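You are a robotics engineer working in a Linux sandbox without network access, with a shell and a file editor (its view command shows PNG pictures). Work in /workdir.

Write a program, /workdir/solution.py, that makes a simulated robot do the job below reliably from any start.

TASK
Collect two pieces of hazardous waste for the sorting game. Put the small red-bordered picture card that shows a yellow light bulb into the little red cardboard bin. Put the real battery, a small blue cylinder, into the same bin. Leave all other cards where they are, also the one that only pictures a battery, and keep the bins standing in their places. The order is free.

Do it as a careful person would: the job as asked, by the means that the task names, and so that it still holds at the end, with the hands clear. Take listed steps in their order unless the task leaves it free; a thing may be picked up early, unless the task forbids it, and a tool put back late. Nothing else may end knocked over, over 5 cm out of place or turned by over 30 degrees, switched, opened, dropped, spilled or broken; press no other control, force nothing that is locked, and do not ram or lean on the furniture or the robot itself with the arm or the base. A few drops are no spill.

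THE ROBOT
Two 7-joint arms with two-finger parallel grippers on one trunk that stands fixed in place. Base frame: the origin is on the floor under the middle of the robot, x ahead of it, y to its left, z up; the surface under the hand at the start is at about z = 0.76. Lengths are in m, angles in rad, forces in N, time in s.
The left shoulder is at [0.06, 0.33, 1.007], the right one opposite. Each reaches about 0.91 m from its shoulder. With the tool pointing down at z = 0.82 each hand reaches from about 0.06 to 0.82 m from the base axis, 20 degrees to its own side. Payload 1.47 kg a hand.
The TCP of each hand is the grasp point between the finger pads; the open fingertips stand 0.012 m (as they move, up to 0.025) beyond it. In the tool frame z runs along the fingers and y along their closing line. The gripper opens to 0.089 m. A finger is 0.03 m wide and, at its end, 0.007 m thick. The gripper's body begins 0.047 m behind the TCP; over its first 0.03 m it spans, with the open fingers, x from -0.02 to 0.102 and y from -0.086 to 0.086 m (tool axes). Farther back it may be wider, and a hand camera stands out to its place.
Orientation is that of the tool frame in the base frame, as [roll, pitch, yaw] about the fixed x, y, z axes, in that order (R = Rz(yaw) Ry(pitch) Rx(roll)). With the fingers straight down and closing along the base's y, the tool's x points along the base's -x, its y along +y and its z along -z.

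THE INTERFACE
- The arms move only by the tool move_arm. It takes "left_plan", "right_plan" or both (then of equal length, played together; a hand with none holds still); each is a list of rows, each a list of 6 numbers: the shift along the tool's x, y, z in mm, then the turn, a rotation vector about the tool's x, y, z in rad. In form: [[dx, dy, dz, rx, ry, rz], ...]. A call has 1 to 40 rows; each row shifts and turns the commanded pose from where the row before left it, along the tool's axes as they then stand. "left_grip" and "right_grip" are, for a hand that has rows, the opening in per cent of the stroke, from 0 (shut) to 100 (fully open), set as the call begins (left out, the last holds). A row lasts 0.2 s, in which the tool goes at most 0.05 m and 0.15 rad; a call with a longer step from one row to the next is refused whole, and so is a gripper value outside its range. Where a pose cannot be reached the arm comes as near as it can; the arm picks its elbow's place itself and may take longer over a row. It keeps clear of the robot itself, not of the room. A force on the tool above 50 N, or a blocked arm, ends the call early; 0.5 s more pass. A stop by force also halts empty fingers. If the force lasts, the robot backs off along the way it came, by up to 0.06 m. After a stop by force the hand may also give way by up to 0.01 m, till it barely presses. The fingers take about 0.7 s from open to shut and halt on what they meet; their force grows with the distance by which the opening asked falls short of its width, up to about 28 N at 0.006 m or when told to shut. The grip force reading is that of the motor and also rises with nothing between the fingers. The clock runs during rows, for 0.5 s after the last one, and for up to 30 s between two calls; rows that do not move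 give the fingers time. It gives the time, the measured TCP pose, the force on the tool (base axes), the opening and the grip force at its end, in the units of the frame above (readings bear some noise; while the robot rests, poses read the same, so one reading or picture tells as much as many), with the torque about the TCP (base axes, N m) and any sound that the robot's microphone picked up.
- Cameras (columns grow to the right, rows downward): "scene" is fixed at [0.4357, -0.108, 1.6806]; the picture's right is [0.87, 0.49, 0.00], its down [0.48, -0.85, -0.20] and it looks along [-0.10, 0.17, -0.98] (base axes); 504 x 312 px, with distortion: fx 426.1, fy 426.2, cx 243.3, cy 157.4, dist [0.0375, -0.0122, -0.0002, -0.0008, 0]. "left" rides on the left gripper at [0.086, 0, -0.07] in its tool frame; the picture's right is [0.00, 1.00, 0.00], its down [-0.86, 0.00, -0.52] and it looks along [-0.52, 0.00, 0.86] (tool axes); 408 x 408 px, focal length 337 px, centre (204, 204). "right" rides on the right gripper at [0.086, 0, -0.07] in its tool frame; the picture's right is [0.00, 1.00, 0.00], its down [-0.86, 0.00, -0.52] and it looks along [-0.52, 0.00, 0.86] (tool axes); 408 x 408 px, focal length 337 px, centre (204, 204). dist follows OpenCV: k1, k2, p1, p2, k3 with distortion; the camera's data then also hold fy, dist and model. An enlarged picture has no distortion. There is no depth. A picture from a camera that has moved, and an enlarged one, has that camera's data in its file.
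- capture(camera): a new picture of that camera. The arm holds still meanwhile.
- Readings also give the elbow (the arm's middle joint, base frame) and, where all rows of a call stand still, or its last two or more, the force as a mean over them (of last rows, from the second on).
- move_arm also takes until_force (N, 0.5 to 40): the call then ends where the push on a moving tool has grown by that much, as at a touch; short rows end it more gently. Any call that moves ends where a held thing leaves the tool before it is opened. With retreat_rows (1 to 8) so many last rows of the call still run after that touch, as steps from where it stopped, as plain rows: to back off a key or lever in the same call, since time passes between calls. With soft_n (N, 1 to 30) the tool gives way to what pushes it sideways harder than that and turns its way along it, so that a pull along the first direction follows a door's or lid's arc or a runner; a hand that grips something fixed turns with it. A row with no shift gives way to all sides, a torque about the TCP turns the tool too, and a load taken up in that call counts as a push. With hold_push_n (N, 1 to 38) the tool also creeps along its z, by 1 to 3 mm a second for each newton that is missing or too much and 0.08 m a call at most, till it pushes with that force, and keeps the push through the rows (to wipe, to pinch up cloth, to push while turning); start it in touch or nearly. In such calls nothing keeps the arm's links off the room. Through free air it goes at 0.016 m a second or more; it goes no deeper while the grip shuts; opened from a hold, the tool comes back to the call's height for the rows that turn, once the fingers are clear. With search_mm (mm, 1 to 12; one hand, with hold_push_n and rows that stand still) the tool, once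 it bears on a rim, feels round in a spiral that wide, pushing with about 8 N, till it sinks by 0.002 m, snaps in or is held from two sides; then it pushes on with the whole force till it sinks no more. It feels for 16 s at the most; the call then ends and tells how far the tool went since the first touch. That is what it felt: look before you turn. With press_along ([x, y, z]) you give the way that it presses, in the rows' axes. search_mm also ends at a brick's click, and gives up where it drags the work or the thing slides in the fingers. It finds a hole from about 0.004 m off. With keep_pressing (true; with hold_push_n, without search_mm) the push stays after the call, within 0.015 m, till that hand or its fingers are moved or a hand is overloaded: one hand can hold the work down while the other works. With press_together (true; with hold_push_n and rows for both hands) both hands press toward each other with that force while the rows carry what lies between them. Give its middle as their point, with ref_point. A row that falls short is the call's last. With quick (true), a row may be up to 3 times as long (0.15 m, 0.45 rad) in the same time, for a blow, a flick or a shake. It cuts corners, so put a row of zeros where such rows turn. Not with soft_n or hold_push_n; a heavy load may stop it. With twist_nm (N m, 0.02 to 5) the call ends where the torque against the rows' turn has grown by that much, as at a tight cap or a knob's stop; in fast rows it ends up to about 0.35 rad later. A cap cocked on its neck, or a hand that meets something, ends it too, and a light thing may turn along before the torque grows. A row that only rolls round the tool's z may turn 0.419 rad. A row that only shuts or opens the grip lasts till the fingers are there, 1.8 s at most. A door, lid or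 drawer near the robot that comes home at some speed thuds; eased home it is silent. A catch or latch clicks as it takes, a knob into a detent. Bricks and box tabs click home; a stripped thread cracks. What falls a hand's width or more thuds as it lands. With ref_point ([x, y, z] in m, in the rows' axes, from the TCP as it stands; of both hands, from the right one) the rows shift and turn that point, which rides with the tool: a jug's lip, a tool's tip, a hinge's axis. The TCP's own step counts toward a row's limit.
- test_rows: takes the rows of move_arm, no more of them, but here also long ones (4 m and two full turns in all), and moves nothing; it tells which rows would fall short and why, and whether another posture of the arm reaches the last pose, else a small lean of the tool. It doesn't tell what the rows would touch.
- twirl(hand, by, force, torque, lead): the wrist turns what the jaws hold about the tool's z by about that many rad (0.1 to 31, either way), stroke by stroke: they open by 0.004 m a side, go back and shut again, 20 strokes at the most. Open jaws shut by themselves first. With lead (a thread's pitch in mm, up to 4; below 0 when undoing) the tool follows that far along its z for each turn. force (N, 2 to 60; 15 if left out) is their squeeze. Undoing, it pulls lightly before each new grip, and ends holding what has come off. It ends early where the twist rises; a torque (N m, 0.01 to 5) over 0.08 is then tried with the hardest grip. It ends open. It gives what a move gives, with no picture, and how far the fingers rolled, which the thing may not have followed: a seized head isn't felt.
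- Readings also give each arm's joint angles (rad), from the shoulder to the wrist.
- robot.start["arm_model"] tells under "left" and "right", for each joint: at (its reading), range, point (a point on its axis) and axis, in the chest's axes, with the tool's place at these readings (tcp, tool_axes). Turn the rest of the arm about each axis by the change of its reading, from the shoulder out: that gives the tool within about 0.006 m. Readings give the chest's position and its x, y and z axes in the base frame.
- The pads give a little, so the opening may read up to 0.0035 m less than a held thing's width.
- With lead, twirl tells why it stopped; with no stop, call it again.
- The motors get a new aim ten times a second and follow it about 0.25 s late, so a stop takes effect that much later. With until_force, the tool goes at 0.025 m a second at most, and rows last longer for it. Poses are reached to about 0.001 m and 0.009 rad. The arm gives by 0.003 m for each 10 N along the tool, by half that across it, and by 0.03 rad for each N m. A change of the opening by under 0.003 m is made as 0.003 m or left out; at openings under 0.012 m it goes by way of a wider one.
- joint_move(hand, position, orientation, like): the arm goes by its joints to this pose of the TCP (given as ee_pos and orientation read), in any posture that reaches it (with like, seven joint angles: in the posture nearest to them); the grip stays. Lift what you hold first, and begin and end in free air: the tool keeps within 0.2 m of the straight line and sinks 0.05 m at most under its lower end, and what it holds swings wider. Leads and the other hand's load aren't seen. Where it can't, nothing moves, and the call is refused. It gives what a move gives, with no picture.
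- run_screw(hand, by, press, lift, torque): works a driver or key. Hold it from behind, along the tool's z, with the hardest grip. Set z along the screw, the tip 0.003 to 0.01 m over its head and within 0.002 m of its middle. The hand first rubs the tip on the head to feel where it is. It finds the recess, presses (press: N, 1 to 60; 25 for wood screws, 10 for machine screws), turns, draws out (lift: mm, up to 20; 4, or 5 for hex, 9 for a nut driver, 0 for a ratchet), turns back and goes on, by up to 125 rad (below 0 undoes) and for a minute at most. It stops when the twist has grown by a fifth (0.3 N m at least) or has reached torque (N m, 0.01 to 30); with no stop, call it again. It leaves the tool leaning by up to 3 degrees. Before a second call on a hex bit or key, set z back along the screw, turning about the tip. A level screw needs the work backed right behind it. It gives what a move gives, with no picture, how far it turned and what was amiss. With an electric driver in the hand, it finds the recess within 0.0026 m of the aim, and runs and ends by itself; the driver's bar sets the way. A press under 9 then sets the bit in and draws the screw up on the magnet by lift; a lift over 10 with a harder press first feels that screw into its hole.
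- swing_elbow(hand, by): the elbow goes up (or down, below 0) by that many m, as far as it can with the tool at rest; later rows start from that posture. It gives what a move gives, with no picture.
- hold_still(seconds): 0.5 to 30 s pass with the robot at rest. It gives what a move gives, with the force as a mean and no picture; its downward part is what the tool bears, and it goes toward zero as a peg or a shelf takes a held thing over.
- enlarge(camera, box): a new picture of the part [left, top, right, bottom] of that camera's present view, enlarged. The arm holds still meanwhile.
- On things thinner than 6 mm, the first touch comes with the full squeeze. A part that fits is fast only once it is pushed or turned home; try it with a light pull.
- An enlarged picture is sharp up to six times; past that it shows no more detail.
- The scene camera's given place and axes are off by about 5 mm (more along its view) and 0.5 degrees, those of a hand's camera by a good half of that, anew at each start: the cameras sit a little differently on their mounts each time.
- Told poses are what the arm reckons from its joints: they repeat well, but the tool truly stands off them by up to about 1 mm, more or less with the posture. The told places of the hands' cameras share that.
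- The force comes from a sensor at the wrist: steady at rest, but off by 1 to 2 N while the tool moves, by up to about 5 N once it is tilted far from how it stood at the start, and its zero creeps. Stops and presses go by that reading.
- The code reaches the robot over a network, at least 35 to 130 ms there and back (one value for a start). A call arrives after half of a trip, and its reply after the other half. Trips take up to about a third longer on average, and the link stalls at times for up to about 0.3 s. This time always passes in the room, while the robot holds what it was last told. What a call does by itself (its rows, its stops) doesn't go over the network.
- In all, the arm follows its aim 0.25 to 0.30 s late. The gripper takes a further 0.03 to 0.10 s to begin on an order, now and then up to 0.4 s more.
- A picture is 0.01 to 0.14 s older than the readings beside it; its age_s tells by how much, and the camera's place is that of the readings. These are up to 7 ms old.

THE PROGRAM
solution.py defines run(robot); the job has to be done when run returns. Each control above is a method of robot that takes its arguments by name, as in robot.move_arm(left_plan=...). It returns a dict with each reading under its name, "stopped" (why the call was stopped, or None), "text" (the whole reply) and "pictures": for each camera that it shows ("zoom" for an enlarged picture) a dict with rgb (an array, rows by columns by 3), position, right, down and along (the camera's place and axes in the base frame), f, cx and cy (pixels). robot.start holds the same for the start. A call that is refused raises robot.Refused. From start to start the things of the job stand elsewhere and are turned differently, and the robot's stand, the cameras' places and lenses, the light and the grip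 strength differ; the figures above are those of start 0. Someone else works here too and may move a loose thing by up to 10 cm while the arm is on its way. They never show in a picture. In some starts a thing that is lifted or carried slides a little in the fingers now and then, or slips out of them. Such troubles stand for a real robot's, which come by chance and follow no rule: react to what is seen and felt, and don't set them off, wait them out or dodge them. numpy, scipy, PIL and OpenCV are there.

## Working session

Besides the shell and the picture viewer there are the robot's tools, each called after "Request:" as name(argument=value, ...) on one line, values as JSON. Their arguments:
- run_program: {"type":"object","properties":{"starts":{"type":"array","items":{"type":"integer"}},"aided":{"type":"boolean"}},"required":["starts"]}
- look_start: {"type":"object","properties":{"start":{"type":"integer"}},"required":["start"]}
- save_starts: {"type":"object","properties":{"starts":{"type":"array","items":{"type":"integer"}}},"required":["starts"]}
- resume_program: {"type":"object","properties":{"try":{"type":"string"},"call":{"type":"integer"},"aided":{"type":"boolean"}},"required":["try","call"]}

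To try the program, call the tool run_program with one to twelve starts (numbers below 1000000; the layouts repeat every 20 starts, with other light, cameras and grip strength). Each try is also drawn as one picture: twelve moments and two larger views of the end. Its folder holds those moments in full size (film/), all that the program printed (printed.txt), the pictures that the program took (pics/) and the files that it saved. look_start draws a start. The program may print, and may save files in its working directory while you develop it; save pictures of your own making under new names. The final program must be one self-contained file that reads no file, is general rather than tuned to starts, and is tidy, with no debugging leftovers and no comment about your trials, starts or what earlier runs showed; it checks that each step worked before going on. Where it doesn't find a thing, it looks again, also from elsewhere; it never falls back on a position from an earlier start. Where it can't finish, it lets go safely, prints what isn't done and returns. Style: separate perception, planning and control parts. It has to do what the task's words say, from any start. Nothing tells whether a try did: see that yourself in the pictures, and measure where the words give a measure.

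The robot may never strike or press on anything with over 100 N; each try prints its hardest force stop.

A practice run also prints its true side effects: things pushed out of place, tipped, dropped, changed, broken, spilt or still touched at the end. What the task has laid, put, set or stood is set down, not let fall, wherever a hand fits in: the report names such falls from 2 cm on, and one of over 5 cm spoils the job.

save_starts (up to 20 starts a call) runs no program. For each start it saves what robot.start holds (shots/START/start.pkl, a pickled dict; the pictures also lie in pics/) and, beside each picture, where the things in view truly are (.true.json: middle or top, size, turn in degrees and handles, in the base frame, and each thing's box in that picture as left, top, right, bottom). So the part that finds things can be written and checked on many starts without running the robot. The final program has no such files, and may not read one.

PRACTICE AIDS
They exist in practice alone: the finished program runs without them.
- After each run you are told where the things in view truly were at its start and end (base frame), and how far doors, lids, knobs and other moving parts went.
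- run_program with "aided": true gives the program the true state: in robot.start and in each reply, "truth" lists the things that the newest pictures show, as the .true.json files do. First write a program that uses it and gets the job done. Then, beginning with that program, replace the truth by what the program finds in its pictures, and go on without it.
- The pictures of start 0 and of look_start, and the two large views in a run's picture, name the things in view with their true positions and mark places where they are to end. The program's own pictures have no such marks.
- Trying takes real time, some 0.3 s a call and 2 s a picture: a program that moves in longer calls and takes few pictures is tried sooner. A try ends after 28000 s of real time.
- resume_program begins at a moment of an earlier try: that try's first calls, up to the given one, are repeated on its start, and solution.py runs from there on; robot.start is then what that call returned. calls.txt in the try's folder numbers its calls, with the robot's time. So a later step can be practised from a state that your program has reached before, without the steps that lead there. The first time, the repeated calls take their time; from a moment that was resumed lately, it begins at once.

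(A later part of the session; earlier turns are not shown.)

```bash
cd /workdir; grep -v "green_bin\|mount" runs/007_start3/log.txt | sed "s/{'camera': //; s/capture/cap/; s/, ('red'[^)]*)//; s/ F \[[^]]*\]//; s/stopped in row//; s/the force on the tool.*/FORCE/; s/j7 [-0-9.]* //; s/; the commanded.*//" | cut -c1-150 | head -150
```

```text
1 t 1.4 left 3 g 100.0 [0.44, 0.2199, 1.1121] yaw 0 w 0.0888 0.0   
1 t 1.4 right 3 g 100.0 [0.4397, -0.2202, 1.1125] yaw 0 w 0.0888 0.0   
2 cap 'left'} [('lig', [0.521, -0.334, 0.761], 147.0, 0), ('aa ', [0.662, 0.173, 0.767], -32.0, 0)]
    see red_bin [0.5079 0.1056] -4 score 0.76 camz 1.18 ERR -2.1 -2.4 -0.6
3 cap 'right'} [('lig', [0.521, -0.334, 0.761], 147.0, 0), ('aa ', [0.662, 0.173, 0.767], -32.0, 0)]
    see battery [0.6582 0.1725] 145 score 0.39 camz 1.12 ERR -3.8 -0.5 -2.8
    see battery [0.6648 0.1688] 146 score 0.40 camz 1.18 ERR 2.8 -4.2 -1.9
    see red_bin [0.5074 0.1053] -4 score 0.77 camz 1.12 ERR -2.6 -2.7 -0.6
    see red_bin [0.5079 0.1056] -4 score 0.76 camz 1.18 ERR -2.1 -2.4 -0.6
4 t 3.5 left 1 g 100.0 [0.4399, 0.2196, 1.1123] yaw 0 w 0.0888 0.0   
4 t 3.5 right 1 g 100.0 [0.4396, -0.2199, 1.1124] yaw 0 w 0.0888 0.1   
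5 cap 'left'} [('lig', [0.521, -0.334, 0.761], 147.0, 0), ('aa ', [0.662, 0.173, 0.767], -32.0, 0)]
    see red_bin [0.5083 0.1059] -4 score 0.78 camz 1.18 ERR -1.7 -2.1 -0.5
6 cap 'right'} [('lig', [0.521, -0.334, 0.761], 147.0, 0), ('aa ', [0.662, 0.173, 0.767], -32.0, 0)]
7 t 9.6 left 25 g 100.0 [0.6003, 0.1992, 1.1125] yaw 180 w 0.0888 0.1   
7 t 9.6 right 25 g 100.0 [0.5997, -0.2002, 1.1125] yaw -180 w 0.0888 0.1   
8 cap 'left'} [('lig', [0.521, -0.334, 0.761], 147.0, 0), ('aa ', [0.662, 0.173, 0.767], -32.0, 0)]
    see red_bin [0.5109 0.1061] -3 score 0.77 camz 1.18 ERR -0.9 1.9 -0.1
9 cap 'right'} [('lig', [0.521, -0.334, 0.761], 147.0, 0), ('aa ', [0.662, 0.173, 0.767], -32.0, 0)]
10 t 13.9 left 17 g 100.0 [0.4996, 0.42, 1.1117] yaw 57 w 0.0888 0.1   
10 t 13.9 right 17 g 100.0 [0.5002, -0.4196, 1.112] yaw -57 w 0.0888 0.1   
11 cap 'left'} [('lig', [0.521, -0.334, 0.761], 147.0, 0), ('aa ', [0.662, 0.173, 0.767], -32.0, 0)]
12 cap 'right'} [('lig', [0.521, -0.334, 0.761], 147.0, 0), ('aa ', [0.662, 0.173, 0.767], -32.0, 0)]
    see light_bulb_card [ 0.5217 -0.3343] 56 score 0.29 camz 1.18 ERR 0.7 0.4 -1.0
13 t 16.6 left 5 g -1 [0.3407, 0.5194, 1.0624] yaw 92 w 0.0888 0.1   
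14 t 18.6 right 6 g 100.0 [0.5223, -0.3345, 0.9276] yaw -57 w 0.0888 0.1   
15 cap 'right'} [('lig', [0.521, -0.334, 0.761], 147.0, 0), ('aa ', [0.662, 0.173, 0.767], -32.0, 0)]
    see light_bulb_card [ 0.5206 -0.3332] 56 score 0.71 camz 1.00 ERR -0.9 0.1 -1.1
16 t 20.2 right 4 g 48.4 [0.5205, -0.3339, 0.8586] yaw -34 w 0.0436 0.0   
17 t 21.1 right 2 g 48.4 [0.5204, -0.3335, 0.8587] yaw -34 w 0.0432 0.0   
18 cap 'right'} [('lig', [0.521, -0.334, 0.761], 147.0, 0), ('aa ', [0.662, 0.173, 0.767], -32.0, 0)]
    see light_bulb_card [ 0.5194 -0.3335] 57 score 0.76 camz 0.93 ERR -1.6 -0.5 -0.5
19 t 24.5 right 13 g -1 [0.5191, -0.334, 0.8079] yaw -33 w 0.0432 0.0   
20 cap 'right'} [('lig', [0.521, -0.334, 0.761], 147.0, 0), ('aa ', [0.662, 0.173, 0.767], -32.0, 0)]
    see light_bulb_card [ 0.5188 -0.3333] 56 score 0.78 camz 0.88 ERR -2.2 -0.7 -0.9
21 t 26.2 right 5 g -1 [0.519, -0.3332, 0.7897] yaw -33 w 0.0432 0.2   
22 cap 'right'} [('lig', [0.521, -0.334, 0.761], 147.0, 0), ('aa ', [0.662, 0.173, 0.767], -32.0, 0)]
    see light_bulb_card [ 0.5187 -0.3331] 56 score 0.75 camz 0.86 ERR -2.4 -0.5 -0.5
23 t 28.9 right 12 g -1 [0.5194, -0.3337, 0.7835] yaw -34 w 0.0436 0.1  10 (right hand): FORCE
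24 t 29.7 right 1 g -1 [0.5181, -0.3332, 0.7845] yaw -34 w 0.0436 0.2   
25 t 30.9 right 2 g 32.1 [0.5181, -0.3333, 0.7847] yaw -34 w 0.03 2.9   
26 t 32.6 right 7 g -1 [0.5184, -0.3334, 0.8548] yaw -34 w 0.0284 0.0  7 (right hand): the held thing left the tool
27 t 33.4 right 1 g -1 [0.5183, -0.3331, 0.8601] yaw -34 w 0.0284 0.1   
28 t 35.0 right 2 g 100.0 [0.518, -0.3339, 0.9275] yaw -34 w 0.0888 0.0   
29 cap 'right'} [('lig', [0.519, -0.335, 0.761], 145.0, 0), ('aa ', [0.662, 0.173, 0.767], -32.0, 0)]
    see light_bulb_card [ 0.5184 -0.3342] 55 score 0.73 camz 1.00 ERR -0.9 0.3 0.4
30 t 36.6 right 3 g 48.4 [0.5184, -0.3339, 0.8588] yaw -35 w 0.0428 0.1   
31 t 37.5 right 2 g 48.4 [0.5185, -0.3341, 0.8591] yaw -35 w 0.0428 0.1   
32 cap 'right'} [('lig', [0.519, -0.335, 0.761], 145.0, 0), ('aa ', [0.662, 0.173, 0.767], -32.0, 0)]
    see light_bulb_card [ 0.5179 -0.3345] 55 score 0.79 camz 0.93 ERR -1.2 -0.3 0.1
33 t 40.9 right 13 g -1 [0.5186, -0.3344, 0.8081] yaw -35 w 0.0428 0.0   
34 cap 'right'} [('lig', [0.519, -0.335, 0.761], 145.0, 0), ('aa ', [0.662, 0.173, 0.767], -32.0, 0)]
    see light_bulb_card [ 0.5175 -0.3341] 55 score 0.77 camz 0.88 ERR -1.8 -0.1 -0.3
35 t 42.7 right 5 g -1 [0.5183, -0.3334, 0.79] yaw -35 w 0.0428 0.1   
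36 cap 'right'} [('lig', [0.519, -0.335, 0.761], 145.0, 0), ('aa ', [0.662, 0.173, 0.767], -32.0, 0)]
    see light_bulb_card [ 0.5172 -0.3341] 55 score 0.77 camz 0.86 ERR -2.0 -0.3 -0.3
37 t 45.3 right 12 g -1 [0.5179, -0.334, 0.7835] yaw -35 w 0.0428 0.0  9 (right hand): FORCE
38 t 46.1 right 1 g -1 [0.5178, -0.3336, 0.7845] yaw -35 w 0.0428 0.0   
39 t 48.0 right 2 g 32.1 [0.5177, -0.3338, 0.7846] yaw -36 w 0.03 4.8   
40 t 50.0 right 7 g -1 [0.5174, -0.3342, 0.8598] yaw -36 w 0.03 4.4   
41 cap 'right'} [('lig', [0.52, -0.336, 0.837], 144.0, 0), ('aa ', [0.662, 0.173, 0.767], -32.0, 0)]
    held light bulb card 0.0015000000000000221
42 t 54.2 right 18 g -1 [0.5129, 0.1067, 0.8594] yaw -93 w 0.03 4.5   
43 cap 'right'} [('lig', [0.513, 0.105, 0.836], 87.0, 0), ('aa ', [0.662, 0.173, 0.767], -32.0, 0)]
    see red_bin [0.5089 0.1068] -4 score 0.51 camz 0.93 ERR 1.3 -1.0 -0.6
    held light bulb card 0.0015000000000000221
44 t 55.1 right 1 g -1 [0.5108, 0.1076, 0.8517] yaw -94 w 0.03 4.1   
45 t 59.1 right 17 g -1 [0.511, 0.1077, 0.7869] yaw -94 w 0.03 3.8   
46 t 60.5 right 2 g 40.0 [0.511, 0.1077, 0.7869] yaw -94 w 0.0356 0.1   
47 t 62.5 right 7 g -1 [0.5105, 0.1074, 0.8592] yaw -94 w 0.0356 0.1   
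48 t 63.7 right 3 g 100.0 [0.5091, 0.1062, 0.927] yaw -94 w 0.0888 0.1   
49 cap 'right'} [('lig', [0.511, 0.105, 0.763], 87.0, 0), ('aa ', [0.662, 0.173, 0.767], -32.0, 0)]
    see red_bin [0.5094 0.1064] -4 score 0.78 camz 1.00 ERR 1.6 -0.5 -1.0
    see red_bin [0.5094 0.1064] -4 score 0.78 camz 1.00 ERR 1.6 -0.5 -1.0
    in bin light bulb card True
50 t 68.1 right 17 g -1 [0.3397, -0.5204, 1.0621] yaw -91 w 0.0888 0.0   
51 t 72.1 left 13 g 100.0 [0.6641, 0.1685, 0.9286] yaw 137 w 0.0888 0.1   
52 cap 'left'} [('lig', [0.511, 0.105, 0.763], 87.0, 0), ('aa ', [0.662, 0.173, 0.767], -32.0, 0)]
    see red_bin [0.5109 0.1041] -3 score 0.37 camz 1.00 ERR -3.3 2.2 0.4
    see battery [0.663  0.1711] 148 score 0.60 camz 1.00 ERR -2.0 0.6 -0.2
53 t 74.4 left 3 g 24.1 [0.6628, 0.1702, 0.8603] yaw 148 w 0.0216 0.1   
54 t 75.4 left 2 g 24.1 [0.6628, 0.1703, 0.8604] yaw 148 w 0.0216 0.0   
55 cap 'left'} [('lig', [0.511, 0.105, 0.763], 87.0, 0), ('aa ', [0.662, 0.173, 0.767], -32.0, 0)]
    see battery [0.6638 0.1708] 148 score 0.63 camz 0.93 ERR -2.7 0.9 0.5
56 t 78.8 left 13 g -1 [0.664, 0.1697, 0.8096] yaw 149 w 0.0216 0.1   
57 cap 'left'} [('lig', [0.511, 0.105, 0.763], 87.0, 0), ('aa ', [0.662, 0.173, 0.767], -32.0, 0)]
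    see battery [0.6646 0.17  ] 148 score 0.55 camz 0.88 ERR -3.8 1.2 0.1
58 t 80.5 left 5 g -1 [0.6645, 0.1697, 0.7915] yaw 148 w 0.0216 0.2   
59 cap 'left'} [('lig', [0.511, 0.105, 0.763], 87.0, 0), ('aa ', [0.662, 0.173, 0.767], -32.0, 0)]
    see battery [0.6644 0.1699] 148 score 0.41 camz 0.86 ERR -3.7 1.3 -0.4
60 t 83.4 left 12 g -1 [0.6646, 0.1693, 0.7851] yaw 148 w 0.022 0.0  11 (left hand): FORCE
61 t 84.2 left 1 g -1 [0.665, 0.1702, 0.7863] yaw 148 w 0.0216 0.2   
62 t 85.8 left 2 g 0.0 [0.6651, 0.1701, 0.7865] yaw 148 w 0.014 22.1   
63 t 87.7 left 7 g -1 [0.6651, 0.1704, 0.8596] yaw 148 w 0.014 0.2   
64 t 89.0 left 3 g 100.0 [0.6646, 0.1699, 0.9268] yaw 148 w 0.0888 0.0   
65 cap 'left'} [('lig', [0.511, 0.105, 0.763], 87.0, 0), ('aa ', [0.664, 0.171, 0.767], -32.0, 1)]
    see red_bin [0.5111 0.1045] -3 score 0.34 camz 0.99 ERR -2.8 2.4 -0.0
    see battery [0.6656 0.1695] 148 score 0.63 camz 0.99 ERR -2.2 0.5 -0.3
66 t 90.9 left 2 g 24.1 [0.6656, 0.1697, 0.8603] yaw 148 w 0.0216 0.2   
67 t 91.9 left 2 g 24.1 [0.6657, 0.1697, 0.8605] yaw 148 w 0.0216 0.0   
68 cap 'left'} [('lig', [0.511, 0.105, 0.763], 87.0, 0), ('aa ', [0.664, 0.171, 0.767], -32.0, 1)]
    see battery [0.6662 0.1687] 148 score 0.62 camz 0.93 ERR -3.1 0.8 0.4
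69 t 95.3 left 13 g -1 [0.6669, 0.1688, 0.8095] yaw 148 w 0.0216 0.0   
70 cap 'left'} [('lig', [0.511, 0.105, 0.763], 87.0, 0), ('aa ', [0.664, 0.171, 0.767], -32.0, 1)]
    see battery [0.6667 0.1682] 148 score 0.57 camz 0.88 ERR -3.8 1.0 0.1
71 t 97.0 left 5 g -1 [0.6665, 0.1675, 0.7913] yaw 148 w 0.0216 0.1   
72 cap 'left'} [('lig', [0.511, 0.105, 0.763], 87.0, 0), ('aa ', [0.664, 0.171, 0.767], -32.0, 1)]
    see battery [0.6666 0.1679] 148 score 0.40 camz 0.86 ERR -3.9 1.2 0.1
73 t 99.7 left 12 g -1 [0.6667, 0.1677, 0.7851] yaw 148 w 0.0216 0.1  10 (left hand): FORCE
74 t 100.5 left 1 g -1 [0.6676, 0.1688, 0.7865] yaw 148 w 0.0216 0.1   
75 t 101.7 left 2 g 0.0 [0.6674, 0.1688, 0.7864] yaw 148 w 0.014 21.4   
76 t 103.8 left 7 g -1 [0.6665, 0.1689, 0.8599] yaw 148 w 0.014 22.4   
77 cap 'left'} [('lig', [0.511, 0.105, 0.763], 87.0, 0), ('aa ', [0.664, 0.17, 0.84], -32.0, 2)]
    held battery 0.0010000000000000217
78 t 105.5 left 4 g -1 [0.5692, 0.1798, 0.8595] yaw 163 w 0.014 21.6   
79 t 106.8 left 4 g -1 [0.5229, 0.1053, 0.8605] yaw 176 w 0.014 22.0   
80 cap 'left'} [('lig', [0.511, 0.105, 0.763], 87.0, 0), ('aa ', [0.52, 0.106, 0.841], -4.0, 0)]
    see red_bin [0.5099 0.1057] -4 score 0.51 camz 0.93 ERR -0.0 2.3 -0.8
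    held battery -0.01199999999999999
81 t 112.5 left 25 g -1 [0.5235, 0.1057, 0.8603] yaw -4 w 0.014 22.1   
82 cap 'left'} [('lig', [0.511, 0.105, 0.763], 87.0, 0), ('aa ', [0.527, 0.105, 0.841], 176.0, 0)]
    see red_bin [0.509  0.1052] -3 score 0.63 camz 0.93 ERR -0.8 -2.8 -0.2
    held battery 0.008000000000000028
83 t 118.4 left 25 g -1 [0.5231, 0.1054, 0.8598] yaw 177 w 0.014 21.6   
84 cap 'left'} [('lig', [0.511, 0.105, 0.763], 87.0, 0), ('aa ', [0.52, 0.105, 0.84], -3.0, 0)]
    see red_bin [0.5096 0.1056] -4 score 0.52 camz 0.93 ERR 0.2 2.4 -0.5
    held battery -0.01199999999999999
85 t 124.1 left 25 g -1 [0.5231, 0.1052, 0.8599] yaw -4 w 0.014 21.9   
86 cap 'left'} [('lig', [0.511, 0.105, 0.763], 87.0, 0), ('aa ', [0.527, 0.105, 0.84], 176.0, 0)]
    see red_bin [0.5087 0.1051] -3 score 0.60 camz 0.93 ERR -1.1 -2.9 -0.3
    held battery -0.025
87 t 125.0 left 1 g -1 [0.5227, 0.1053, 0.8526] yaw -3 w 0.014 22.4   
88 t 128.4 left 14 g -1 [0.5221, 0.1052, 0.797] yaw -3 w 0.014 22.0   
89 t 129.6 left 2 g 20.3 [0.5223, 0.1052, 0.798] yaw -3 w 0.018 0.0   
90 t 131.4 left 6 g -1 [0.5225, 0.1054, 0.861] yaw -3 w 0.018 0.1   
91 t 132.6 left 3 g 100.0 [0.5087, 0.106, 0.9273] yaw -3 w 0.0888 0.1   
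92 cap 'left'} [('lig', [0.511, 0.105, 0.763], 87.0, 0), ('aa ', [0.525, 0.106, 0.772], 177.0, 13)]
    see red_bin [0.508  0.1041] -3 score 0.75 camz 0.99 ERR -1.8 -3.0 -0.2
    see red_bin [0.508  0.1041] -3 score 0.75 camz 0.99 ERR -1.8 -3.0 -0.2
    in bin battery True
93 t 136.2 left 13 g -1 [0.339, 0.5212, 1.0625] yaw 92 w 0.0888 0.1   
```

View /workdir/runs/007_start3/film.png

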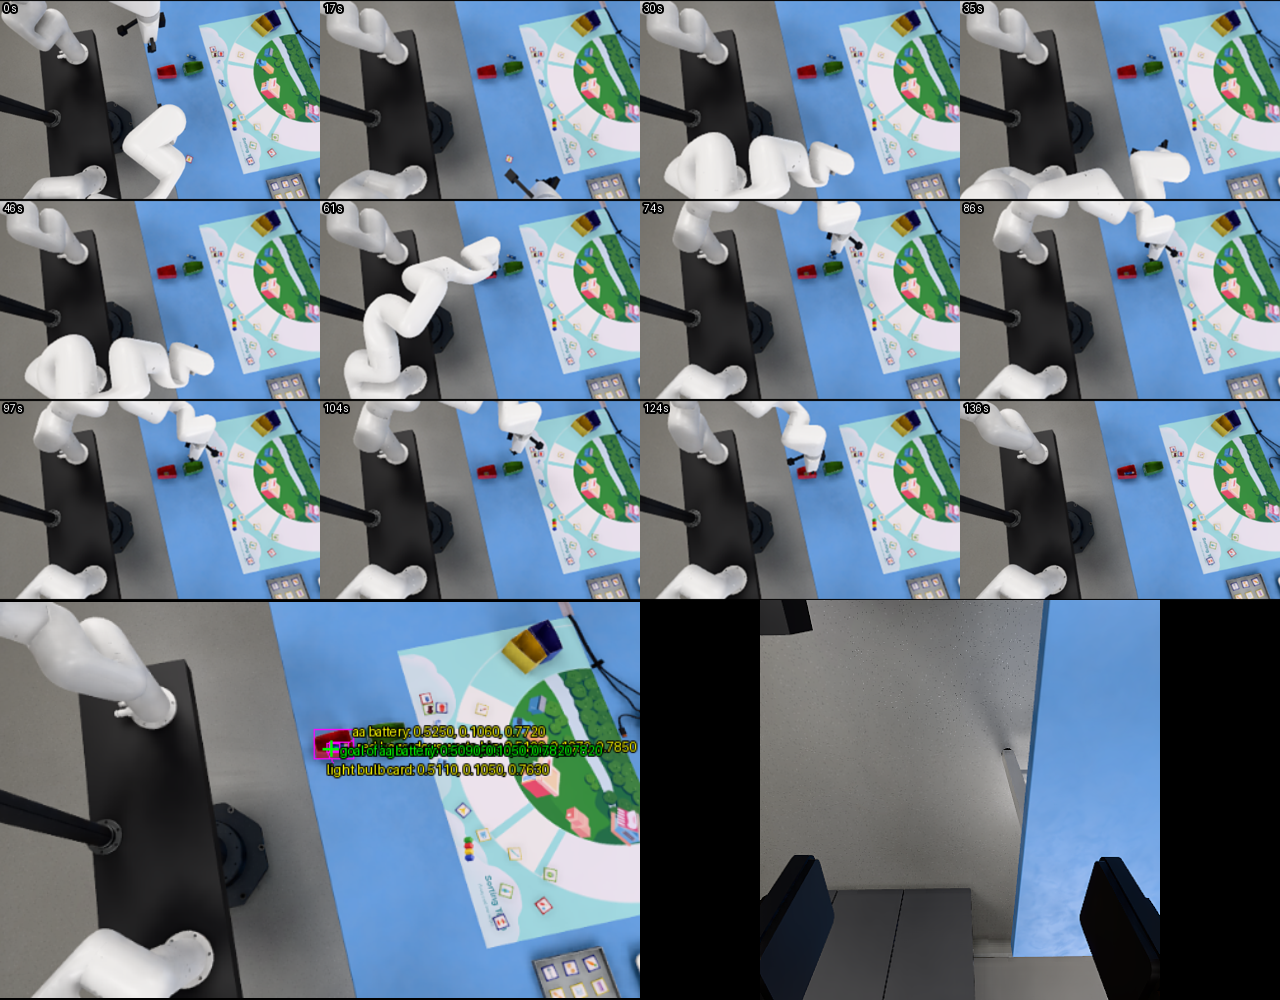

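Request:
run_program(starts=[1,2,4,5,6,7,8,9,10,11,12,13], aided=true)

```text
start 1: the program ran to its end; ended at 93 s after 60 calls; force stops 0; side effects: none; picture: runs/008_start1/film.png
truly, at the start (base frame, m): light bulb card middle [0.603, -0.38, 0.761], turned 155.0 degrees; red hazardous waste bin middle [0.5, -0.12, 0.785], turned -119.0 degrees; aa battery middle [0.533, 0.107, 0.767], turned 136.0 degrees; green recycling bin middle [0.649, 0.1, 0.785], turned -90.0 degrees; teddy card middle [0.788, 0.161, 0.762], turned -92.0 degrees
truly, at the end (base frame, m): light bulb card middle [0.5, -0.117, 0.763], turned 150.0 degrees; red hazardous waste bin middle [0.501, -0.118, 0.785], turned -119.0 degrees; aa battery middle [0.497, -0.113, 0.772], turned 152.0 degrees
Setback: the light bulb card has moved
The light bulb card is in the red bin.
The battery is in the red bin.

start 2: the program ran to its end; ended at 312 s after 195 calls; force stops 0; side effects: none; picture: runs/008_start2/film.png
truly, at the start (base frame, m): light bulb card middle [0.61, -0.169, 0.761], turned -13.0 degrees; red hazardous waste bin middle [0.518, -0.101, 0.785], turned -76.0 degrees; aa battery middle [0.587, 0.454, 0.767], turned 16.0 degrees; green recycling bin middle [0.599, 0.1, 0.785], turned -90.0 degrees
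truly, at the end (base frame, m): light bulb card middle [0.517, -0.1, 0.763], turned -76.0 degrees; red hazardous waste bin middle [0.518, -0.101, 0.785], turned -76.0 degrees; aa battery middle [0.508, 0.0, 0.767], turned -167.0 degrees
Setback: a move ended early (the arm fell short)
Setback: a move ended early (the arm fell short)
Setback: a move ended early (the arm fell short)
Setback: a move ended early (the arm fell short)
Setback: a move ended early (the arm fell short)
Setback: a move ended early (the arm fell short)
Setback: a move ended early (the arm fell short)
Setback: a move ended early (the arm fell short)
The light bulb card is in the red bin.
Not done: the battery is not in the red bin.

start 4: the program ran to its end; ended at 102 s after 73 calls; force stops 0; side effects: none; picture: runs/008_start4/film.png
truly, at the start (base frame, m): light bulb card middle [0.536, -0.129, 0.761], turned 114.0 degrees; red hazardous waste bin middle [0.721, -0.159, 0.785], turned -108.0 degrees; aa battery middle [0.557, 0.158, 0.767], turned 119.0 degrees
truly, at the end (base frame, m): light bulb card middle [0.719, -0.158, 0.763], turned 72.0 degrees; red hazardous waste bin middle [0.72, -0.159, 0.785], turned -108.0 degrees; aa battery middle [0.711, -0.152, 0.772], turned -18.0 degrees
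Setback: the light bulb card has moved
Setback: a move ended early (stopped in row 6 (right hand): the held thing left the tool; the commanded pose is now the measured one)
Setback: the light bulb card slipped out
The light bulb card is in the red bin.
The battery is in the red bin.

start 5: the program ran to its end; ended at 275 s after 180 calls; force stops 0; side effects: none; picture: runs/008_start5/film.png
truly, at the start (base frame, m): light bulb card middle [0.523, -0.167, 0.761], turned -79.0 degrees; red hazardous waste bin middle [0.652, -0.307, 0.785], turned 55.0 degrees; aa battery middle [0.448, 0.057, 0.767], turned 124.0 degrees; green recycling bin middle [0.649, 0.05, 0.785], turned -90.0 degrees
truly, at the end (base frame, m): light bulb card middle [0.651, -0.311, 0.763], turned -35.0 degrees; red hazardous waste bin middle [0.651, -0.307, 0.785], turned 55.0 degrees; aa battery middle [0.659, -0.315, 0.772], turned 145.0 degrees
Setback: the light bulb card has moved
Setback: the light bulb card slipped out
Setback: the fingers didn't close on the light bulb card
Setback: a move ended early (stopped in row 5 (right hand): the held thing left the tool; the commanded pose is now the measured one)
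Setback: a move ended early (stopped in row 4 (right hand): the held thing left the tool; the commanded pose is now the measured one)
The light bulb card is in the red bin.
The battery is in the red bin.

start 6: the program ran to its end; ended at 128 s after 70 calls; force stops 0; side effects: none; picture: runs/008_start6/film.png
truly, at the start (base frame, m): light bulb card middle [0.605, -0.102, 0.761], turned 159.0 degrees; red hazardous waste bin middle [0.509, 0.009, 0.785], turned -73.0 degrees; aa battery middle [0.498, 0.36, 0.767], turned 160.0 degrees; green recycling bin middle [0.649, 0.15, 0.785], turned -90.0 degrees
truly, at the end (base frame, m): light bulb card middle [0.507, 0.009, 0.763], turned -163.0 degrees; red hazardous waste bin middle [0.509, 0.008, 0.785], turned -73.0 degrees; aa battery middle [0.493, 0.006, 0.772], turned -163.0 degrees
Setback: a move ended early (stopped in row 4 (right hand): the held thing left the tool; the commanded pose is now the measured one)
The light bulb card is in the red bin.
The battery is in the red bin.

start 7: the program ran to its end; ended at 72 s after 58 calls; force stops 0; side effects: none; picture: runs/008_start7/film.png
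truly, at the start (base frame, m): light bulb card middle [0.624, -0.418, 0.761], turned -8.0 degrees; red hazardous waste bin middle [0.615, -0.219, 0.785], turned 47.0 degrees; aa battery middle [0.58, 0.181, 0.767], turned 14.0 degrees; green recycling bin middle [0.699, 0.1, 0.785], turned -90.0 degrees
truly, at the end (base frame, m): light bulb card middle [0.622, -0.228, 0.763], turned -33.0 degrees; red hazardous waste bin middle [0.615, -0.219, 0.785], turned 47.0 degrees; aa battery middle [0.58, 0.181, 0.767], turned 14.0 degrees
Setback: a move ended early (stopped in row 7 (right hand): the held thing left the tool; the commanded pose is now the measured one)
Setback: a move ended early (stopped in row 4 (right hand): the held thing left the tool; the commanded pose is now the measured one)
Setback: a move ended early (stopped in row 7 (right hand): the held thing left the tool; the commanded pose is now the measured one)
Setback: a move ended early (the arm fell short)
Setback: a move ended early (the arm fell short)
Setback: a move ended early (the arm fell short)
Setback: a move ended early (the arm fell short)
Setback: a move ended early (the arm fell short)
Setback: a move ended early (the arm fell short)
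Setback: a move ended early (the arm fell short)
Setback: a move ended early (the arm fell short)
The light bulb card is in the red bin.
Not done: the battery is not in the red bin.

start 8: the program ran to its end; ended at 89 s after 65 calls; force stops 0; side effects: none; picture: runs/008_start8/film.png
truly, at the start (base frame, m): light bulb card middle [0.652, -0.14, 0.761], turned 169.0 degrees; red hazardous waste bin middle [0.558, -0.093, 0.785], turned -53.0 degrees; aa battery middle [0.577, 0.162, 0.767], turned 37.0 degrees; green recycling bin middle [0.699, 0.101, 0.785], turned -90.0 degrees
truly, at the end (base frame, m): light bulb card middle [0.542, -0.156, 0.763], turned 126.0 degrees; red hazardous waste bin middle [0.544, -0.159, 0.785], turned -52.0 degrees; aa battery middle [0.529, -0.168, 0.772], turned 38.0 degrees
Setback: a move ended early (stopped in row 7 (right hand): the held thing left the tool; the commanded pose is now the measured one)
Setback: a move ended early (stopped in row 6 (right hand): the held thing left the tool; the commanded pose is now the measured one)
The light bulb card is in the red bin.
The battery is in the red bin.

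start 9: the program ran to its end; ended at 254 s after 179 calls; force stops 0; side effects: none; picture: runs/008_start9/film.png
truly, at the start (base frame, m): light bulb card middle [0.468, -0.423, 0.761], turned 73.0 degrees; red hazardous waste bin middle [0.474, -0.08, 0.785], turned 34.0 degrees; aa battery middle [0.533, 0.288, 0.767], turned 136.0 degrees; green recycling bin middle [0.649, 0.05, 0.785], turned -90.0 degrees
truly, at the end (base frame, m): light bulb card middle [0.472, -0.082, 0.763], turned 34.0 degrees; red hazardous waste bin middle [0.474, -0.08, 0.785], turned 34.0 degrees; aa battery middle [0.572, -0.048, 0.767], turned 125.0 degrees
Setback: the battery has moved
The light bulb card is in the red bin.
Not done: the battery is not in the red bin.

start 10: the program ran to its end; ended at 89 s after 59 calls; force stops 0; side effects: none; picture: runs/008_start10/film.png
truly, at the start (base frame, m): light bulb card middle [0.529, 0.0, 0.761], turned 9.0 degrees; red hazardous waste bin middle [0.556, -0.157, 0.785], turned 146.0 degrees; aa battery middle [0.451, 0.186, 0.767], turned 168.0 degrees; green recycling bin middle [0.649, 0.15, 0.785], turned -90.0 degrees
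truly, at the end (base frame, m): light bulb card middle [0.559, -0.158, 0.763], turned -34.0 degrees; red hazardous waste bin middle [0.556, -0.157, 0.785], turned 146.0 degrees; aa battery middle [0.563, -0.147, 0.772], turned -124.0 degrees
Setback: the light bulb card has moved
The light bulb card is in the red bin.
The battery is in the red bin.

start 11: the program ran to its end; ended at 146 s after 93 calls; force stops 0; side effects: none; picture: runs/008_start11/film.png
truly, at the start (base frame, m): light bulb card middle [0.616, -0.331, 0.761], turned 38.0 degrees; red hazardous waste bin middle [0.576, -0.087, 0.785], turned 43.0 degrees; aa battery middle [0.55, 0.425, 0.767], turned 132.0 degrees; green recycling bin middle [0.599, 0.1, 0.785], turned -90.0 degrees
truly, at the end (base frame, m): light bulb card middle [0.575, -0.09, 0.763], turned -47.0 degrees; red hazardous waste bin middle [0.576, -0.087, 0.785], turned 43.0 degrees; aa battery middle [0.58, -0.096, 0.772], turned 133.0 degrees
The light bulb card is in the red bin.
The battery is in the red bin.

start 12: the program ran to its end; ended at 103 s after 69 calls; force stops 0; side effects: none; picture: runs/008_start12/film.png
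truly, at the start (base frame, m): light bulb card middle [0.459, -0.217, 0.761], turned 86.0 degrees; red hazardous waste bin middle [0.507, 0.012, 0.785], turned 154.0 degrees; aa battery middle [0.566, 0.36, 0.767], turned -143.0 degrees; green recycling bin middle [0.649, 0.05, 0.785], turned -90.0 degrees; banana peel card middle [0.795, -0.175, 0.762], turned -59.0 degrees
truly, at the end (base frame, m): light bulb card middle [0.512, 0.012, 0.763], turned 155.0 degrees; red hazardous waste bin middle [0.508, 0.011, 0.785], turned 155.0 degrees; aa battery middle [0.515, 0.025, 0.772], turned -116.0 degrees
Setback: the light bulb card has moved
Setback: the battery has moved
The light bulb card is in the red bin.
The battery is in the red bin.

start 13: the program ran to its end; ended at 127 s after 80 calls; force stops 0; side effects: none; picture: runs/008_start13/film.png
truly, at the start (base frame, m): light bulb card middle [0.619, -0.265, 0.761], turned -86.0 degrees; red hazardous waste bin middle [0.684, -0.057, 0.785], turned -79.0 degrees; aa battery middle [0.468, 0.35, 0.767], turned 14.0 degrees; green recycling bin middle [0.649, 0.15, 0.785], turned -90.0 degrees
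truly, at the end (base frame, m): light bulb card middle [0.682, -0.056, 0.763], turned -79.0 degrees; red hazardous waste bin middle [0.684, -0.057, 0.785], turned -79.0 degrees; aa battery middle [0.673, -0.057, 0.772], turned 11.0 degrees
Setback: the battery has moved
The light bulb card is in the red bin.
The battery is in the red bin.
```

```bash
cd /workdir; cat > lg.sh <<'E'
# usage: lg.sh run from to
awk -v a=$2 -v b=$3 '/^[0-9]/{n=$1} n>=a&&n<=b' runs/$1/log.txt | grep -v "green_bin\|mount" | sed "s/{'camera': //; s/capture/cap/; s/ F \[[^]]*\]//; s/stopped in row//; s/([a-z]* hand): the force on the tool.*/FORCE/; s/; the commanded.*//; s/[][,(')}]//g; s/0\.\([0-9]\)/.\1/g; s/ g -1//; s/light_bulb_//" | cut -c1-150
E
sh lg.sh 008_start7 46 54; echo; sh lg.sh 008_start2 44 56; echo; sh lg.sh 008_start9 44 56; echo; grep -h -B2 "held thing left" runs/008_*/log.txt | grep -v "see\|held light\|capture" | sed 's/\[0[^]]*, \(0\.[0-9]*\)\] yaw/z \1 yaw/; s/stopped in row/ROW/; s/(right hand.*//' | cut -c1-110
```

```text
46 cap right lig .625 -.383 .837 -17.0 0 red .615 -.219 .785 47.0 0 aa  .58 .181 .767 14.0 0
    held light bulb card .0005000000000000213
47 t 57.5 right 7 .6129 -.2221 .8606 yaw -133 j7 -.22 w .0284 .1  7 right hand: the held thing left the tool
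48 t 58.7 right 2 g 10.0 .6105 -.2205 .9274 yaw -133 j7 -.264 w .0889 .0   
49 cap right lig .622 -.228 .763 -33.0 180 red .615 -.219 .785 47.0 0 aa  .58 .181 .767 14.0 0
    see red_bin  .6134 -.22   -43 score .84 camz .99 ERR 1.8 -.5 -.4
    see red_bin  .6134 -.22   -43 score .84 camz .99 ERR 1.8 -.5 -.4
    in bin light bulb card True
50 t 61.3 right 10 g 10.0 .5616 .0546 .9264 yaw -133 j7 .361 w .0889 .1   
51 t 62.1 right 3 g 10.0 .5613 .0553 .9278 yaw -133 j7 .36 w .0889 .0   
52 t 62.9 right 3 g 10.0 .5613 .0553 .9277 yaw -133 j7 .36 w .0889 .1   
53 t 63.7 right 3 g 10.0 .5616 .0564 .9279 yaw -134 j7 .368 w .0889 .1   
54 t 64.5 right 3 g 10.0 .5618 .0562 .9277 yaw -134 j7 .368 w .0889 .1   

44 t 64.6 left 1 .5898 .4538 .7873 yaw -164 j7 .518 w .0277 .0   
45 t 65.9 left 2 g .0 .5898 .4538 .7862 yaw -164 j7 .52 w .014 28.1   
46 t 68.0 left 7 .5901 .454 .8602 yaw -164 j7 .45 w .014 27.8   
47 cap left lig .517 -.1 .763 -76.0 0 red .518 -.101 .785 -76.0 0 aa  .588 .453 .841 16.0 0
    held battery .0015000000000000221
48 t 71.7 left 14 .4954 .1209 .8607 yaw -165 j7 1.072 w .014 27.9   
49 t 74.6 left 10 .506 -.0931 .8612 yaw -166 j7 1.606 w .014 27.5   
50 t 76.1 left 4 .5081 -.0012 .8598 yaw -166 j7 1.581 w .014 28.3   
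51 t 8.2 left 17 .5096 -.0 .7927 yaw -166 j7 1.597 w .014 28.1   
52 t 82.9 left 11 .5101 -.0008 .7861 yaw -166 j7 1.597 w .014 27.5  10 FORCE
53 t 84.2 left 2 g 25.2 .5098 .0001 .7865 yaw -166 j7 1.599 w .0227 .1   
54 t 86.2 left 7 .5091 .0003 .8606 yaw -166 j7 1.58 w .0227 .0   
55 t 87.9 left 2 g 10.0 .5098 -.0005 .9275 yaw -166 j7 1.553 w .0889 .1   
56 cap left lig .517 -.1 .763 -76.0 0 red .518 -.101 .785 -76.0 0 aa  .507 .003 .767 14.0 39
    see red_bin  .5183 -.099  -166 score .71 camz 1.00 ERR -.8 -1.8 -.4
    see battery .5086 .0033 13 score .68 camz 1.00 ERR -1.6 .0 -.6

44 cap left lig .472 -.082 .763 34.0 0 red .474 -.08 .785 34.0 0 aa  .533 .288 .767 136.0 0
    see battery .5309 .2905 136 score .40 camz .86 ERR 3.3 -.4 -.2
45 t 61.4 left 12 .5306 .2906 .7855 yaw 136 j7 -.843 w .0271 .1  9 FORCE
46 t 62.1 left 1 .5304 .2908 .7863 yaw 136 j7 -.843 w .0271 .1   
47 t 63.3 left 2 g .0 .5303 .2908 .7864 yaw 136 j7 -.841 w .0139 24.8   
48 t 65.3 left 7 .53 .291 .8601 yaw 136 j7 -.756 w .0139 24.8   
49 cap left lig .472 -.082 .763 34.0 0 red .474 -.08 .785 34.0 0 aa  .533 .288 .841 136.0 0
    held battery .0020000000000000226
50 t 69.2 left 16 .4803 -.0915 .8613 yaw 124 j7 -.236 w .0139 24.9   
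51 cap left lig .472 -.082 .763 34.0 0 red .474 -.08 .785 34.0 0 aa  .482 -.094 .842 124.0 0
    see red_bin  .4738 -.0813 -56 score .53 camz .93 ERR -.9 .9 -.2
    held battery -.01299999999999999
52 t 7.9 left 5 .5701 -.0447 .8602 yaw 124 j7 -.396 w .0139 25.0   
53 t 74.9 left 17 .5694 -.0443 .7936 yaw 124 j7 -.417 w .0139 24.8   
54 t 77.4 left 12 .5698 -.0448 .7866 yaw 124 j7 -.417 w .0139 25.2  10 FORCE
55 t 78.6 left 2 g 25.2 .5698 -.0448 .7866 yaw 124 j7 -.417 w .0228 .0   
56 t 8.5 left 7 .5697 -.0444 .8596 yaw 124 j7 -.401 w .0228 .0   

23 t 30.2 right 1 g -1 z 0.7841 yaw -92 j7 -1.88 w 0.0431 0.2 F [-0.4, 0.1, 0.0]   
24 t 31.4 right 2 g 32.1 z 0.7852 yaw -92 j7 -1.878 w 0.03 4.0 F [-0.9, 0.3, 0.6]   
25 t 33.0 right 7 g -1 z 0.8438 yaw -92 j7 -1.798 w 0.0283 0.0 F [-0.8, 0.2, -0.2] ROW 6 
--
43 t 53.7 right 1 g -1 z 0.8527 yaw -108 j7 -1.328 w 0.03 3.0 F [-0.5, 0.2, 0.1]   
44 t 56.8 right 17 g -1 z 0.8015 yaw -108 j7 -1.358 w 0.0288 0.0 F [-0.6, 0.2, 0.0] ROW 14 
--
56 t 71.7 right 12 g -1 z 0.8603 yaw -145 j7 0.171 w 0.0283 0.0 F [-0.4, -0.3, -0.1] ROW 5 
--
71 t 88.8 right 9 g -1 z 0.8598 yaw -141 j7 0.04 w 0.0283 0.1 F [-0.4, 0.0, 0.2] ROW 4 
--
20 t 35.2 right 7 g -1 z 0.8597 yaw -49 j7 -1.847 w 0.0285 0.1 F [0.0, 0.0, 0.1] ROW 4 
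--
15 t 19.8 right 1 g -1 z 0.7847 yaw -98 j7 -1.11 w 0.0431 0.0 F [0.2, -0.1, 0.1]   
16 t 20.9 right 2 g 32.1 z 0.7851 yaw -98 j7 -1.108 w 0.0299 4.1 F [0.0, 0.3, 1.3]   
17 t 22.9 right 7 g -1 z 0.8602 yaw -98 j7 -1.157 w 0.0284 0.0 F [0.1, 0.1, 0.6] ROW 7 
--
32 t 40.1 right 8 g -1 z 0.8597 yaw -117 j7 -0.695 w 0.0288 0.1 F [0.2, -0.2, 0.0] ROW 4 
--
47 t 57.5 right 7 g -1 z 0.8606 yaw -133 j7 -0.22 w 0.0284 0.1 F [0.1, 0.0, -0.3] ROW 7 
--
21 t 25.4 right 1 g -1 z 0.7839 yaw 169 j7 0.208 w 0.0432 0.0 F [0.2, -0.3, 0.3]   
22 t 26.6 right 2 g 32.1 z 0.7851 yaw 168 j7 0.215 w 0.03 3.5 F [-0.4, 0.0, 2.1]   
23 t 28.4 right 7 g -1 z 0.8541 yaw 168 j7 0.253 w 0.0281 0.0 F [-0.6, -0.3, -0.2] ROW 7 
--
39 t 47.8 right 6 g -1 z 0.8584 yaw 127 j7 0.986 w 0.0281 0.3 F [-0.2, -0.4, -0.1] ROW 6 
```

```bash
cd /workdir; sed -i 's/s\/0\\\.\\(\[0-9\]\\)\/\.\\1\/g/s\/\\b0\\.\/.\/g/' lg.sh; cat > dev/inhand.py <<'E'
import sys,glob,re,ast,numpy as np
for d in sorted(sum([glob.glob('runs/'+a) for a in sys.argv[1:]],[])):
    o=[]
    for l in open(d+'/log.txt'):
        m=re.match(r'(\d+) t (\S+) \w+ \d+ g \S+ (\[.*?\]) yaw (\S+) j7 \S+ w (\S+) (\S+)',l)
        if m:
            p=np.array(eval(m[3]));y=np.radians(float(m[4]));F=m[6]
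            if 'left the tool' in l:o.append('LOST')
        if ' capture ' in l: T=eval(l[l.index('}')+1:])
        if l.startswith('    held'):
            k='lig' if 'card' in l else 'aa ';t=[t for t in T if t[0]==k][0];e=(np.array(t[1])-p)*1000
            o.append('%s a%.0f z%.0f t%d F%s'%(k[0],e[0]*np.cos(y)+e[1]*np.sin(y),e[2],t[3],F))
    print(d[5:],' | '.join(o[:12]))
E
python3 dev/inhand.py '007*' '008*'
cat > solution.py <<'E'
def run(robot):
    print(robot.start['text'])
    for r in ([30,0,0,0,0,0],[0,-30,0,0,0,0],[60,-60,0,0,0,0]):
        print(robot.test_rows(right_plan=[r])['text'])
    print(robot.move_arm(right_plan=[[20,-20,0,0,0,0]]*2)['text'][-500:])
E
```

```text
007_start0 l a1 z-24 t0 F3.6 | l a1 z-24 t1 F3.5 | a a3 z-20 t0 F27.5 | a a4 z-20 t0 F28.2
007_start18 l a2 z-23 t0 F3.0 | l a2 z-24 t0 F2.7 | a a-1 z-22 t0 F22.2 | a a-4 z-20 t38 F22.1 | a a-4 z-20 t39 F22.6
007_start3 LOST | l a3 z-23 t0 F4.4 | l a2 z-23 t0 F4.5 | a a3 z-20 t2 F22.4 | a a3 z-20 t0 F22.0 | a a4 z-19 t0 F22.1 | a a3 z-20 t0 F21.6 | a a4 z-20 t0 F21.9
008_start1 l a1 z-24 t0 F4.2 | l a2 z-24 t1 F4.3 | a a-5 z-19 t1 F28.0 | a a-6 z-20 t1 F27.1
008_start10 l a1 z-24 t0 F3.5 | l a1 z-24 t0 F3.8 | a a1 z-20 t0 F28.1 | a a-0 z-20 t0 F27.4 | a a1 z-20 t0 F28.1
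008_start11 l a1 z-23 t0 F3.3 | l a0 z-24 t0 F2.7 | a a-5 z-20 t2 F27.0 | a a-4 z-19 t39 F27.1 | a a-5 z-19 t40 F27.1 | a a-3 z-20 t39 F27.4 | a a-3 z-20 t39 F27.3
008_start12 l a0 z-24 t0 F3.5 | l a1 z-23 t0 F3.4 | a a2 z-19 t1 F26.1 | a a1 z-19 t1 F26.1
008_start13 l a0 z-23 t0 F2.7 | l a1 z-24 t0 F3.2 | a a2 z-20 t1 F27.6 | a a-3 z-20 t39 F28.2 | a a-3 z-19 t39 F27.7
008_start2 l a5 z-24 t0 F3.9 | l a6 z-24 t1 F4.2 | a a2 z-19 t0 F27.8 | a a4 z-20 t39 F27.6 | a a-3 z-19 t39 F27.9 | a a-2 z-20 t39 F27.8 | a a-4 z-20 t39 F28.0 | a a-4 z-20 t38 F27.9 | a a-3 z-19 t39 F28.2 | a a-2 z-20 t39 F28.1
008_start4 LOST | l a0 z-23 t0 F2.5 | l a0 z-24 t0 F3.1 | LOST | a a-2 z-20 t0 F28.4 | a a-3 z-20 t1 F27.8 | a a-3 z-20 t1 F27.9
008_start5 l a2 z-24 t0 F3.1 | LOST | l a1 z-24 t0 F3.1 | LOST | l a-0 z-25 t0 F3.3 | l a-0 z-24 t0 F3.9 | a a1 z-20 t0 F23.4 | a a2 z-20 t0 F23.0 | a a1 z-20 t0 F22.9 | a a1 z-21 t0 F23.0 | a a2 z-20 t0 F22.5 | a a0 z-20 t0 F23.3
008_start6 l a1 z-23 t0 F3.4 | LOST | l a1 z-24 t0 F3.6 | l a2 z-24 t0 F3.2 | a a1 z-18 t2 F28.4 | a a1 z-20 t2 F27.5 | a a1 z-20 t2 F28.1
008_start7 LOST | l a1 z-23 t0 F3.0 | LOST | l a1 z-23 t0 F3.7 | LOST
008_start8 LOST | l a1 z-24 t0 F4.1 | LOST | a a-3 z-20 t0 F20.0 | a a-3 z-20 t1 F19.9
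008_start9 l a1 z-24 t0 F5.3 | l a0 z-24 t1 F4.3 | a a-4 z-19 t0 F24.8 | a a-3 z-19 t0 F24.9 | a a-4 z-20 t49 F25.3 | a a-4 z-20 t49 F25.4 | a a-3 z-20 t12 F25.1 | a a-3 z-21 t13 F25.4 | a a-4 z-20 t12 F25.1 | a a-4 z-21 t13 F25.0 | a a-3 z-20 t13 F25.1 | a a-3 z-20 t13 F25.0
```

Request:
resume_program(try="008_start7", call=50)

```text
start 7: the program ran to its end; ended at 62 s after 4 calls; force stops 0; side effects: none; picture: runs/009_start7/film.png
truly, at the start (base frame, m): light bulb card middle [0.624, -0.418, 0.761], turned -8.0 degrees; red hazardous waste bin middle [0.615, -0.219, 0.785], turned 47.0 degrees; aa battery middle [0.58, 0.181, 0.767], turned 14.0 degrees; green recycling bin middle [0.699, 0.1, 0.785], turned -90.0 degrees
truly, at the end (base frame, m): red hazardous waste bin middle [0.615, -0.219, 0.785], turned 47.0 degrees; aa battery middle [0.58, 0.181, 0.767], turned 14.0 degrees; green recycling bin middle [0.699, 0.1, 0.785], turned -90.0 degrees; teddy card middle [0.838, 0.161, 0.762], turned -92.0 degrees; battery card middle [0.839, 0.192, 0.762], turned -91.0 degrees; tomato card middle [0.872, 0.158, 0.762], turned -105.0 degrees; banana peel card middle [0.845, -0.125, 0.762], turned -59.0 degrees; cracked cup card middle [0.875, -0.195, 0.762], turned -89.0 degrees
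clock: 61.3
left_ee_pos: [0.3405, 0.5201, 1.0626]
left_orientation: [3.14, -0.003, -1.543]
left_force: [-0.1, -0.2, -0.3]
left_ft_torque: [0.03, -0.01, 0.0]
left_width: 0.0889
left_grip_force: 0.0
left_joint angles: [-0.155, -0.51, -0.34, 2.213, -0.164, 1.419, -1.972]
left_elbow: [-0.0411, 0.332, 1.287]
right_ee_pos: [0.5613, 0.0545, 0.9267]
right_orientation: [3.14, 0.0, 0.814]
right_force: [0.6, -0.1, 0.0]
right_ft_torque: [0.02, 0.08, 0.01]
right_width: 0.0889
right_grip_force: 0.2
right_joint angles: [3.058, -1.171, -1.627, 1.253, -1.175, 1.646, 0.361]
right_elbow: [0.334, -0.3002, 1.118]
right hand out of reach, approached as far as the arm can: row 8 (row 8: joint 1 at its end (1 is at the shoulder); short by 0.019 m and 0.0 rad)
right joints allow a turn about the tool's z of: [2.618, -3.316]
chest position: [-0.0, 0.0001, 1.0069]
chest axes: [[1.0, 0.0, 0.0], [0.0, 1.0, 0.0], [0.0, 0.0, 1.0]]
right hand would fall short: row 1 (row 1: joint 1 at its end (1 is at the shoulder); short by 0.03 m and 0.0 rad; another posture of the arm reaches the last pose)
right hand would fall short: row 1 (row 1: joint 1 at its end (1 is at the shoulder); short by 0.026 m and 0.0 rad; another posture of the arm reaches the last pose)
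right hand would fall short: row 1 (row 1: joint 1 at its end (1 is at the shoulder); short by 0.085 m and 0.0 rad; another posture of the arm reaches the last pose)
ight_ft_torque: [-0.01, 0.04, 0.0]
right_width: 0.0889
right_grip_force: 0.0
right_joint angles: [3.058, -1.169, -1.627, 1.253, -1.175, 1.644, 0.36]
right_elbow: [0.334, -0.2999, 1.1191]
right hand out of reach, approached as far as the arm can: row 1 (row 1: joint 1 at its end (1 is at the shoulder); short by 0.028 m and 0.0 rad)
right joints allow a turn about the tool's z of: [2.618, -3.316]
chest position: [-0.0, 0.0001, 1.0069]
chest axes: [[1.0, 0.0, 0.0], [0.0, 1.0, 0.0], [0.0, 0.0, 1.0]]
```

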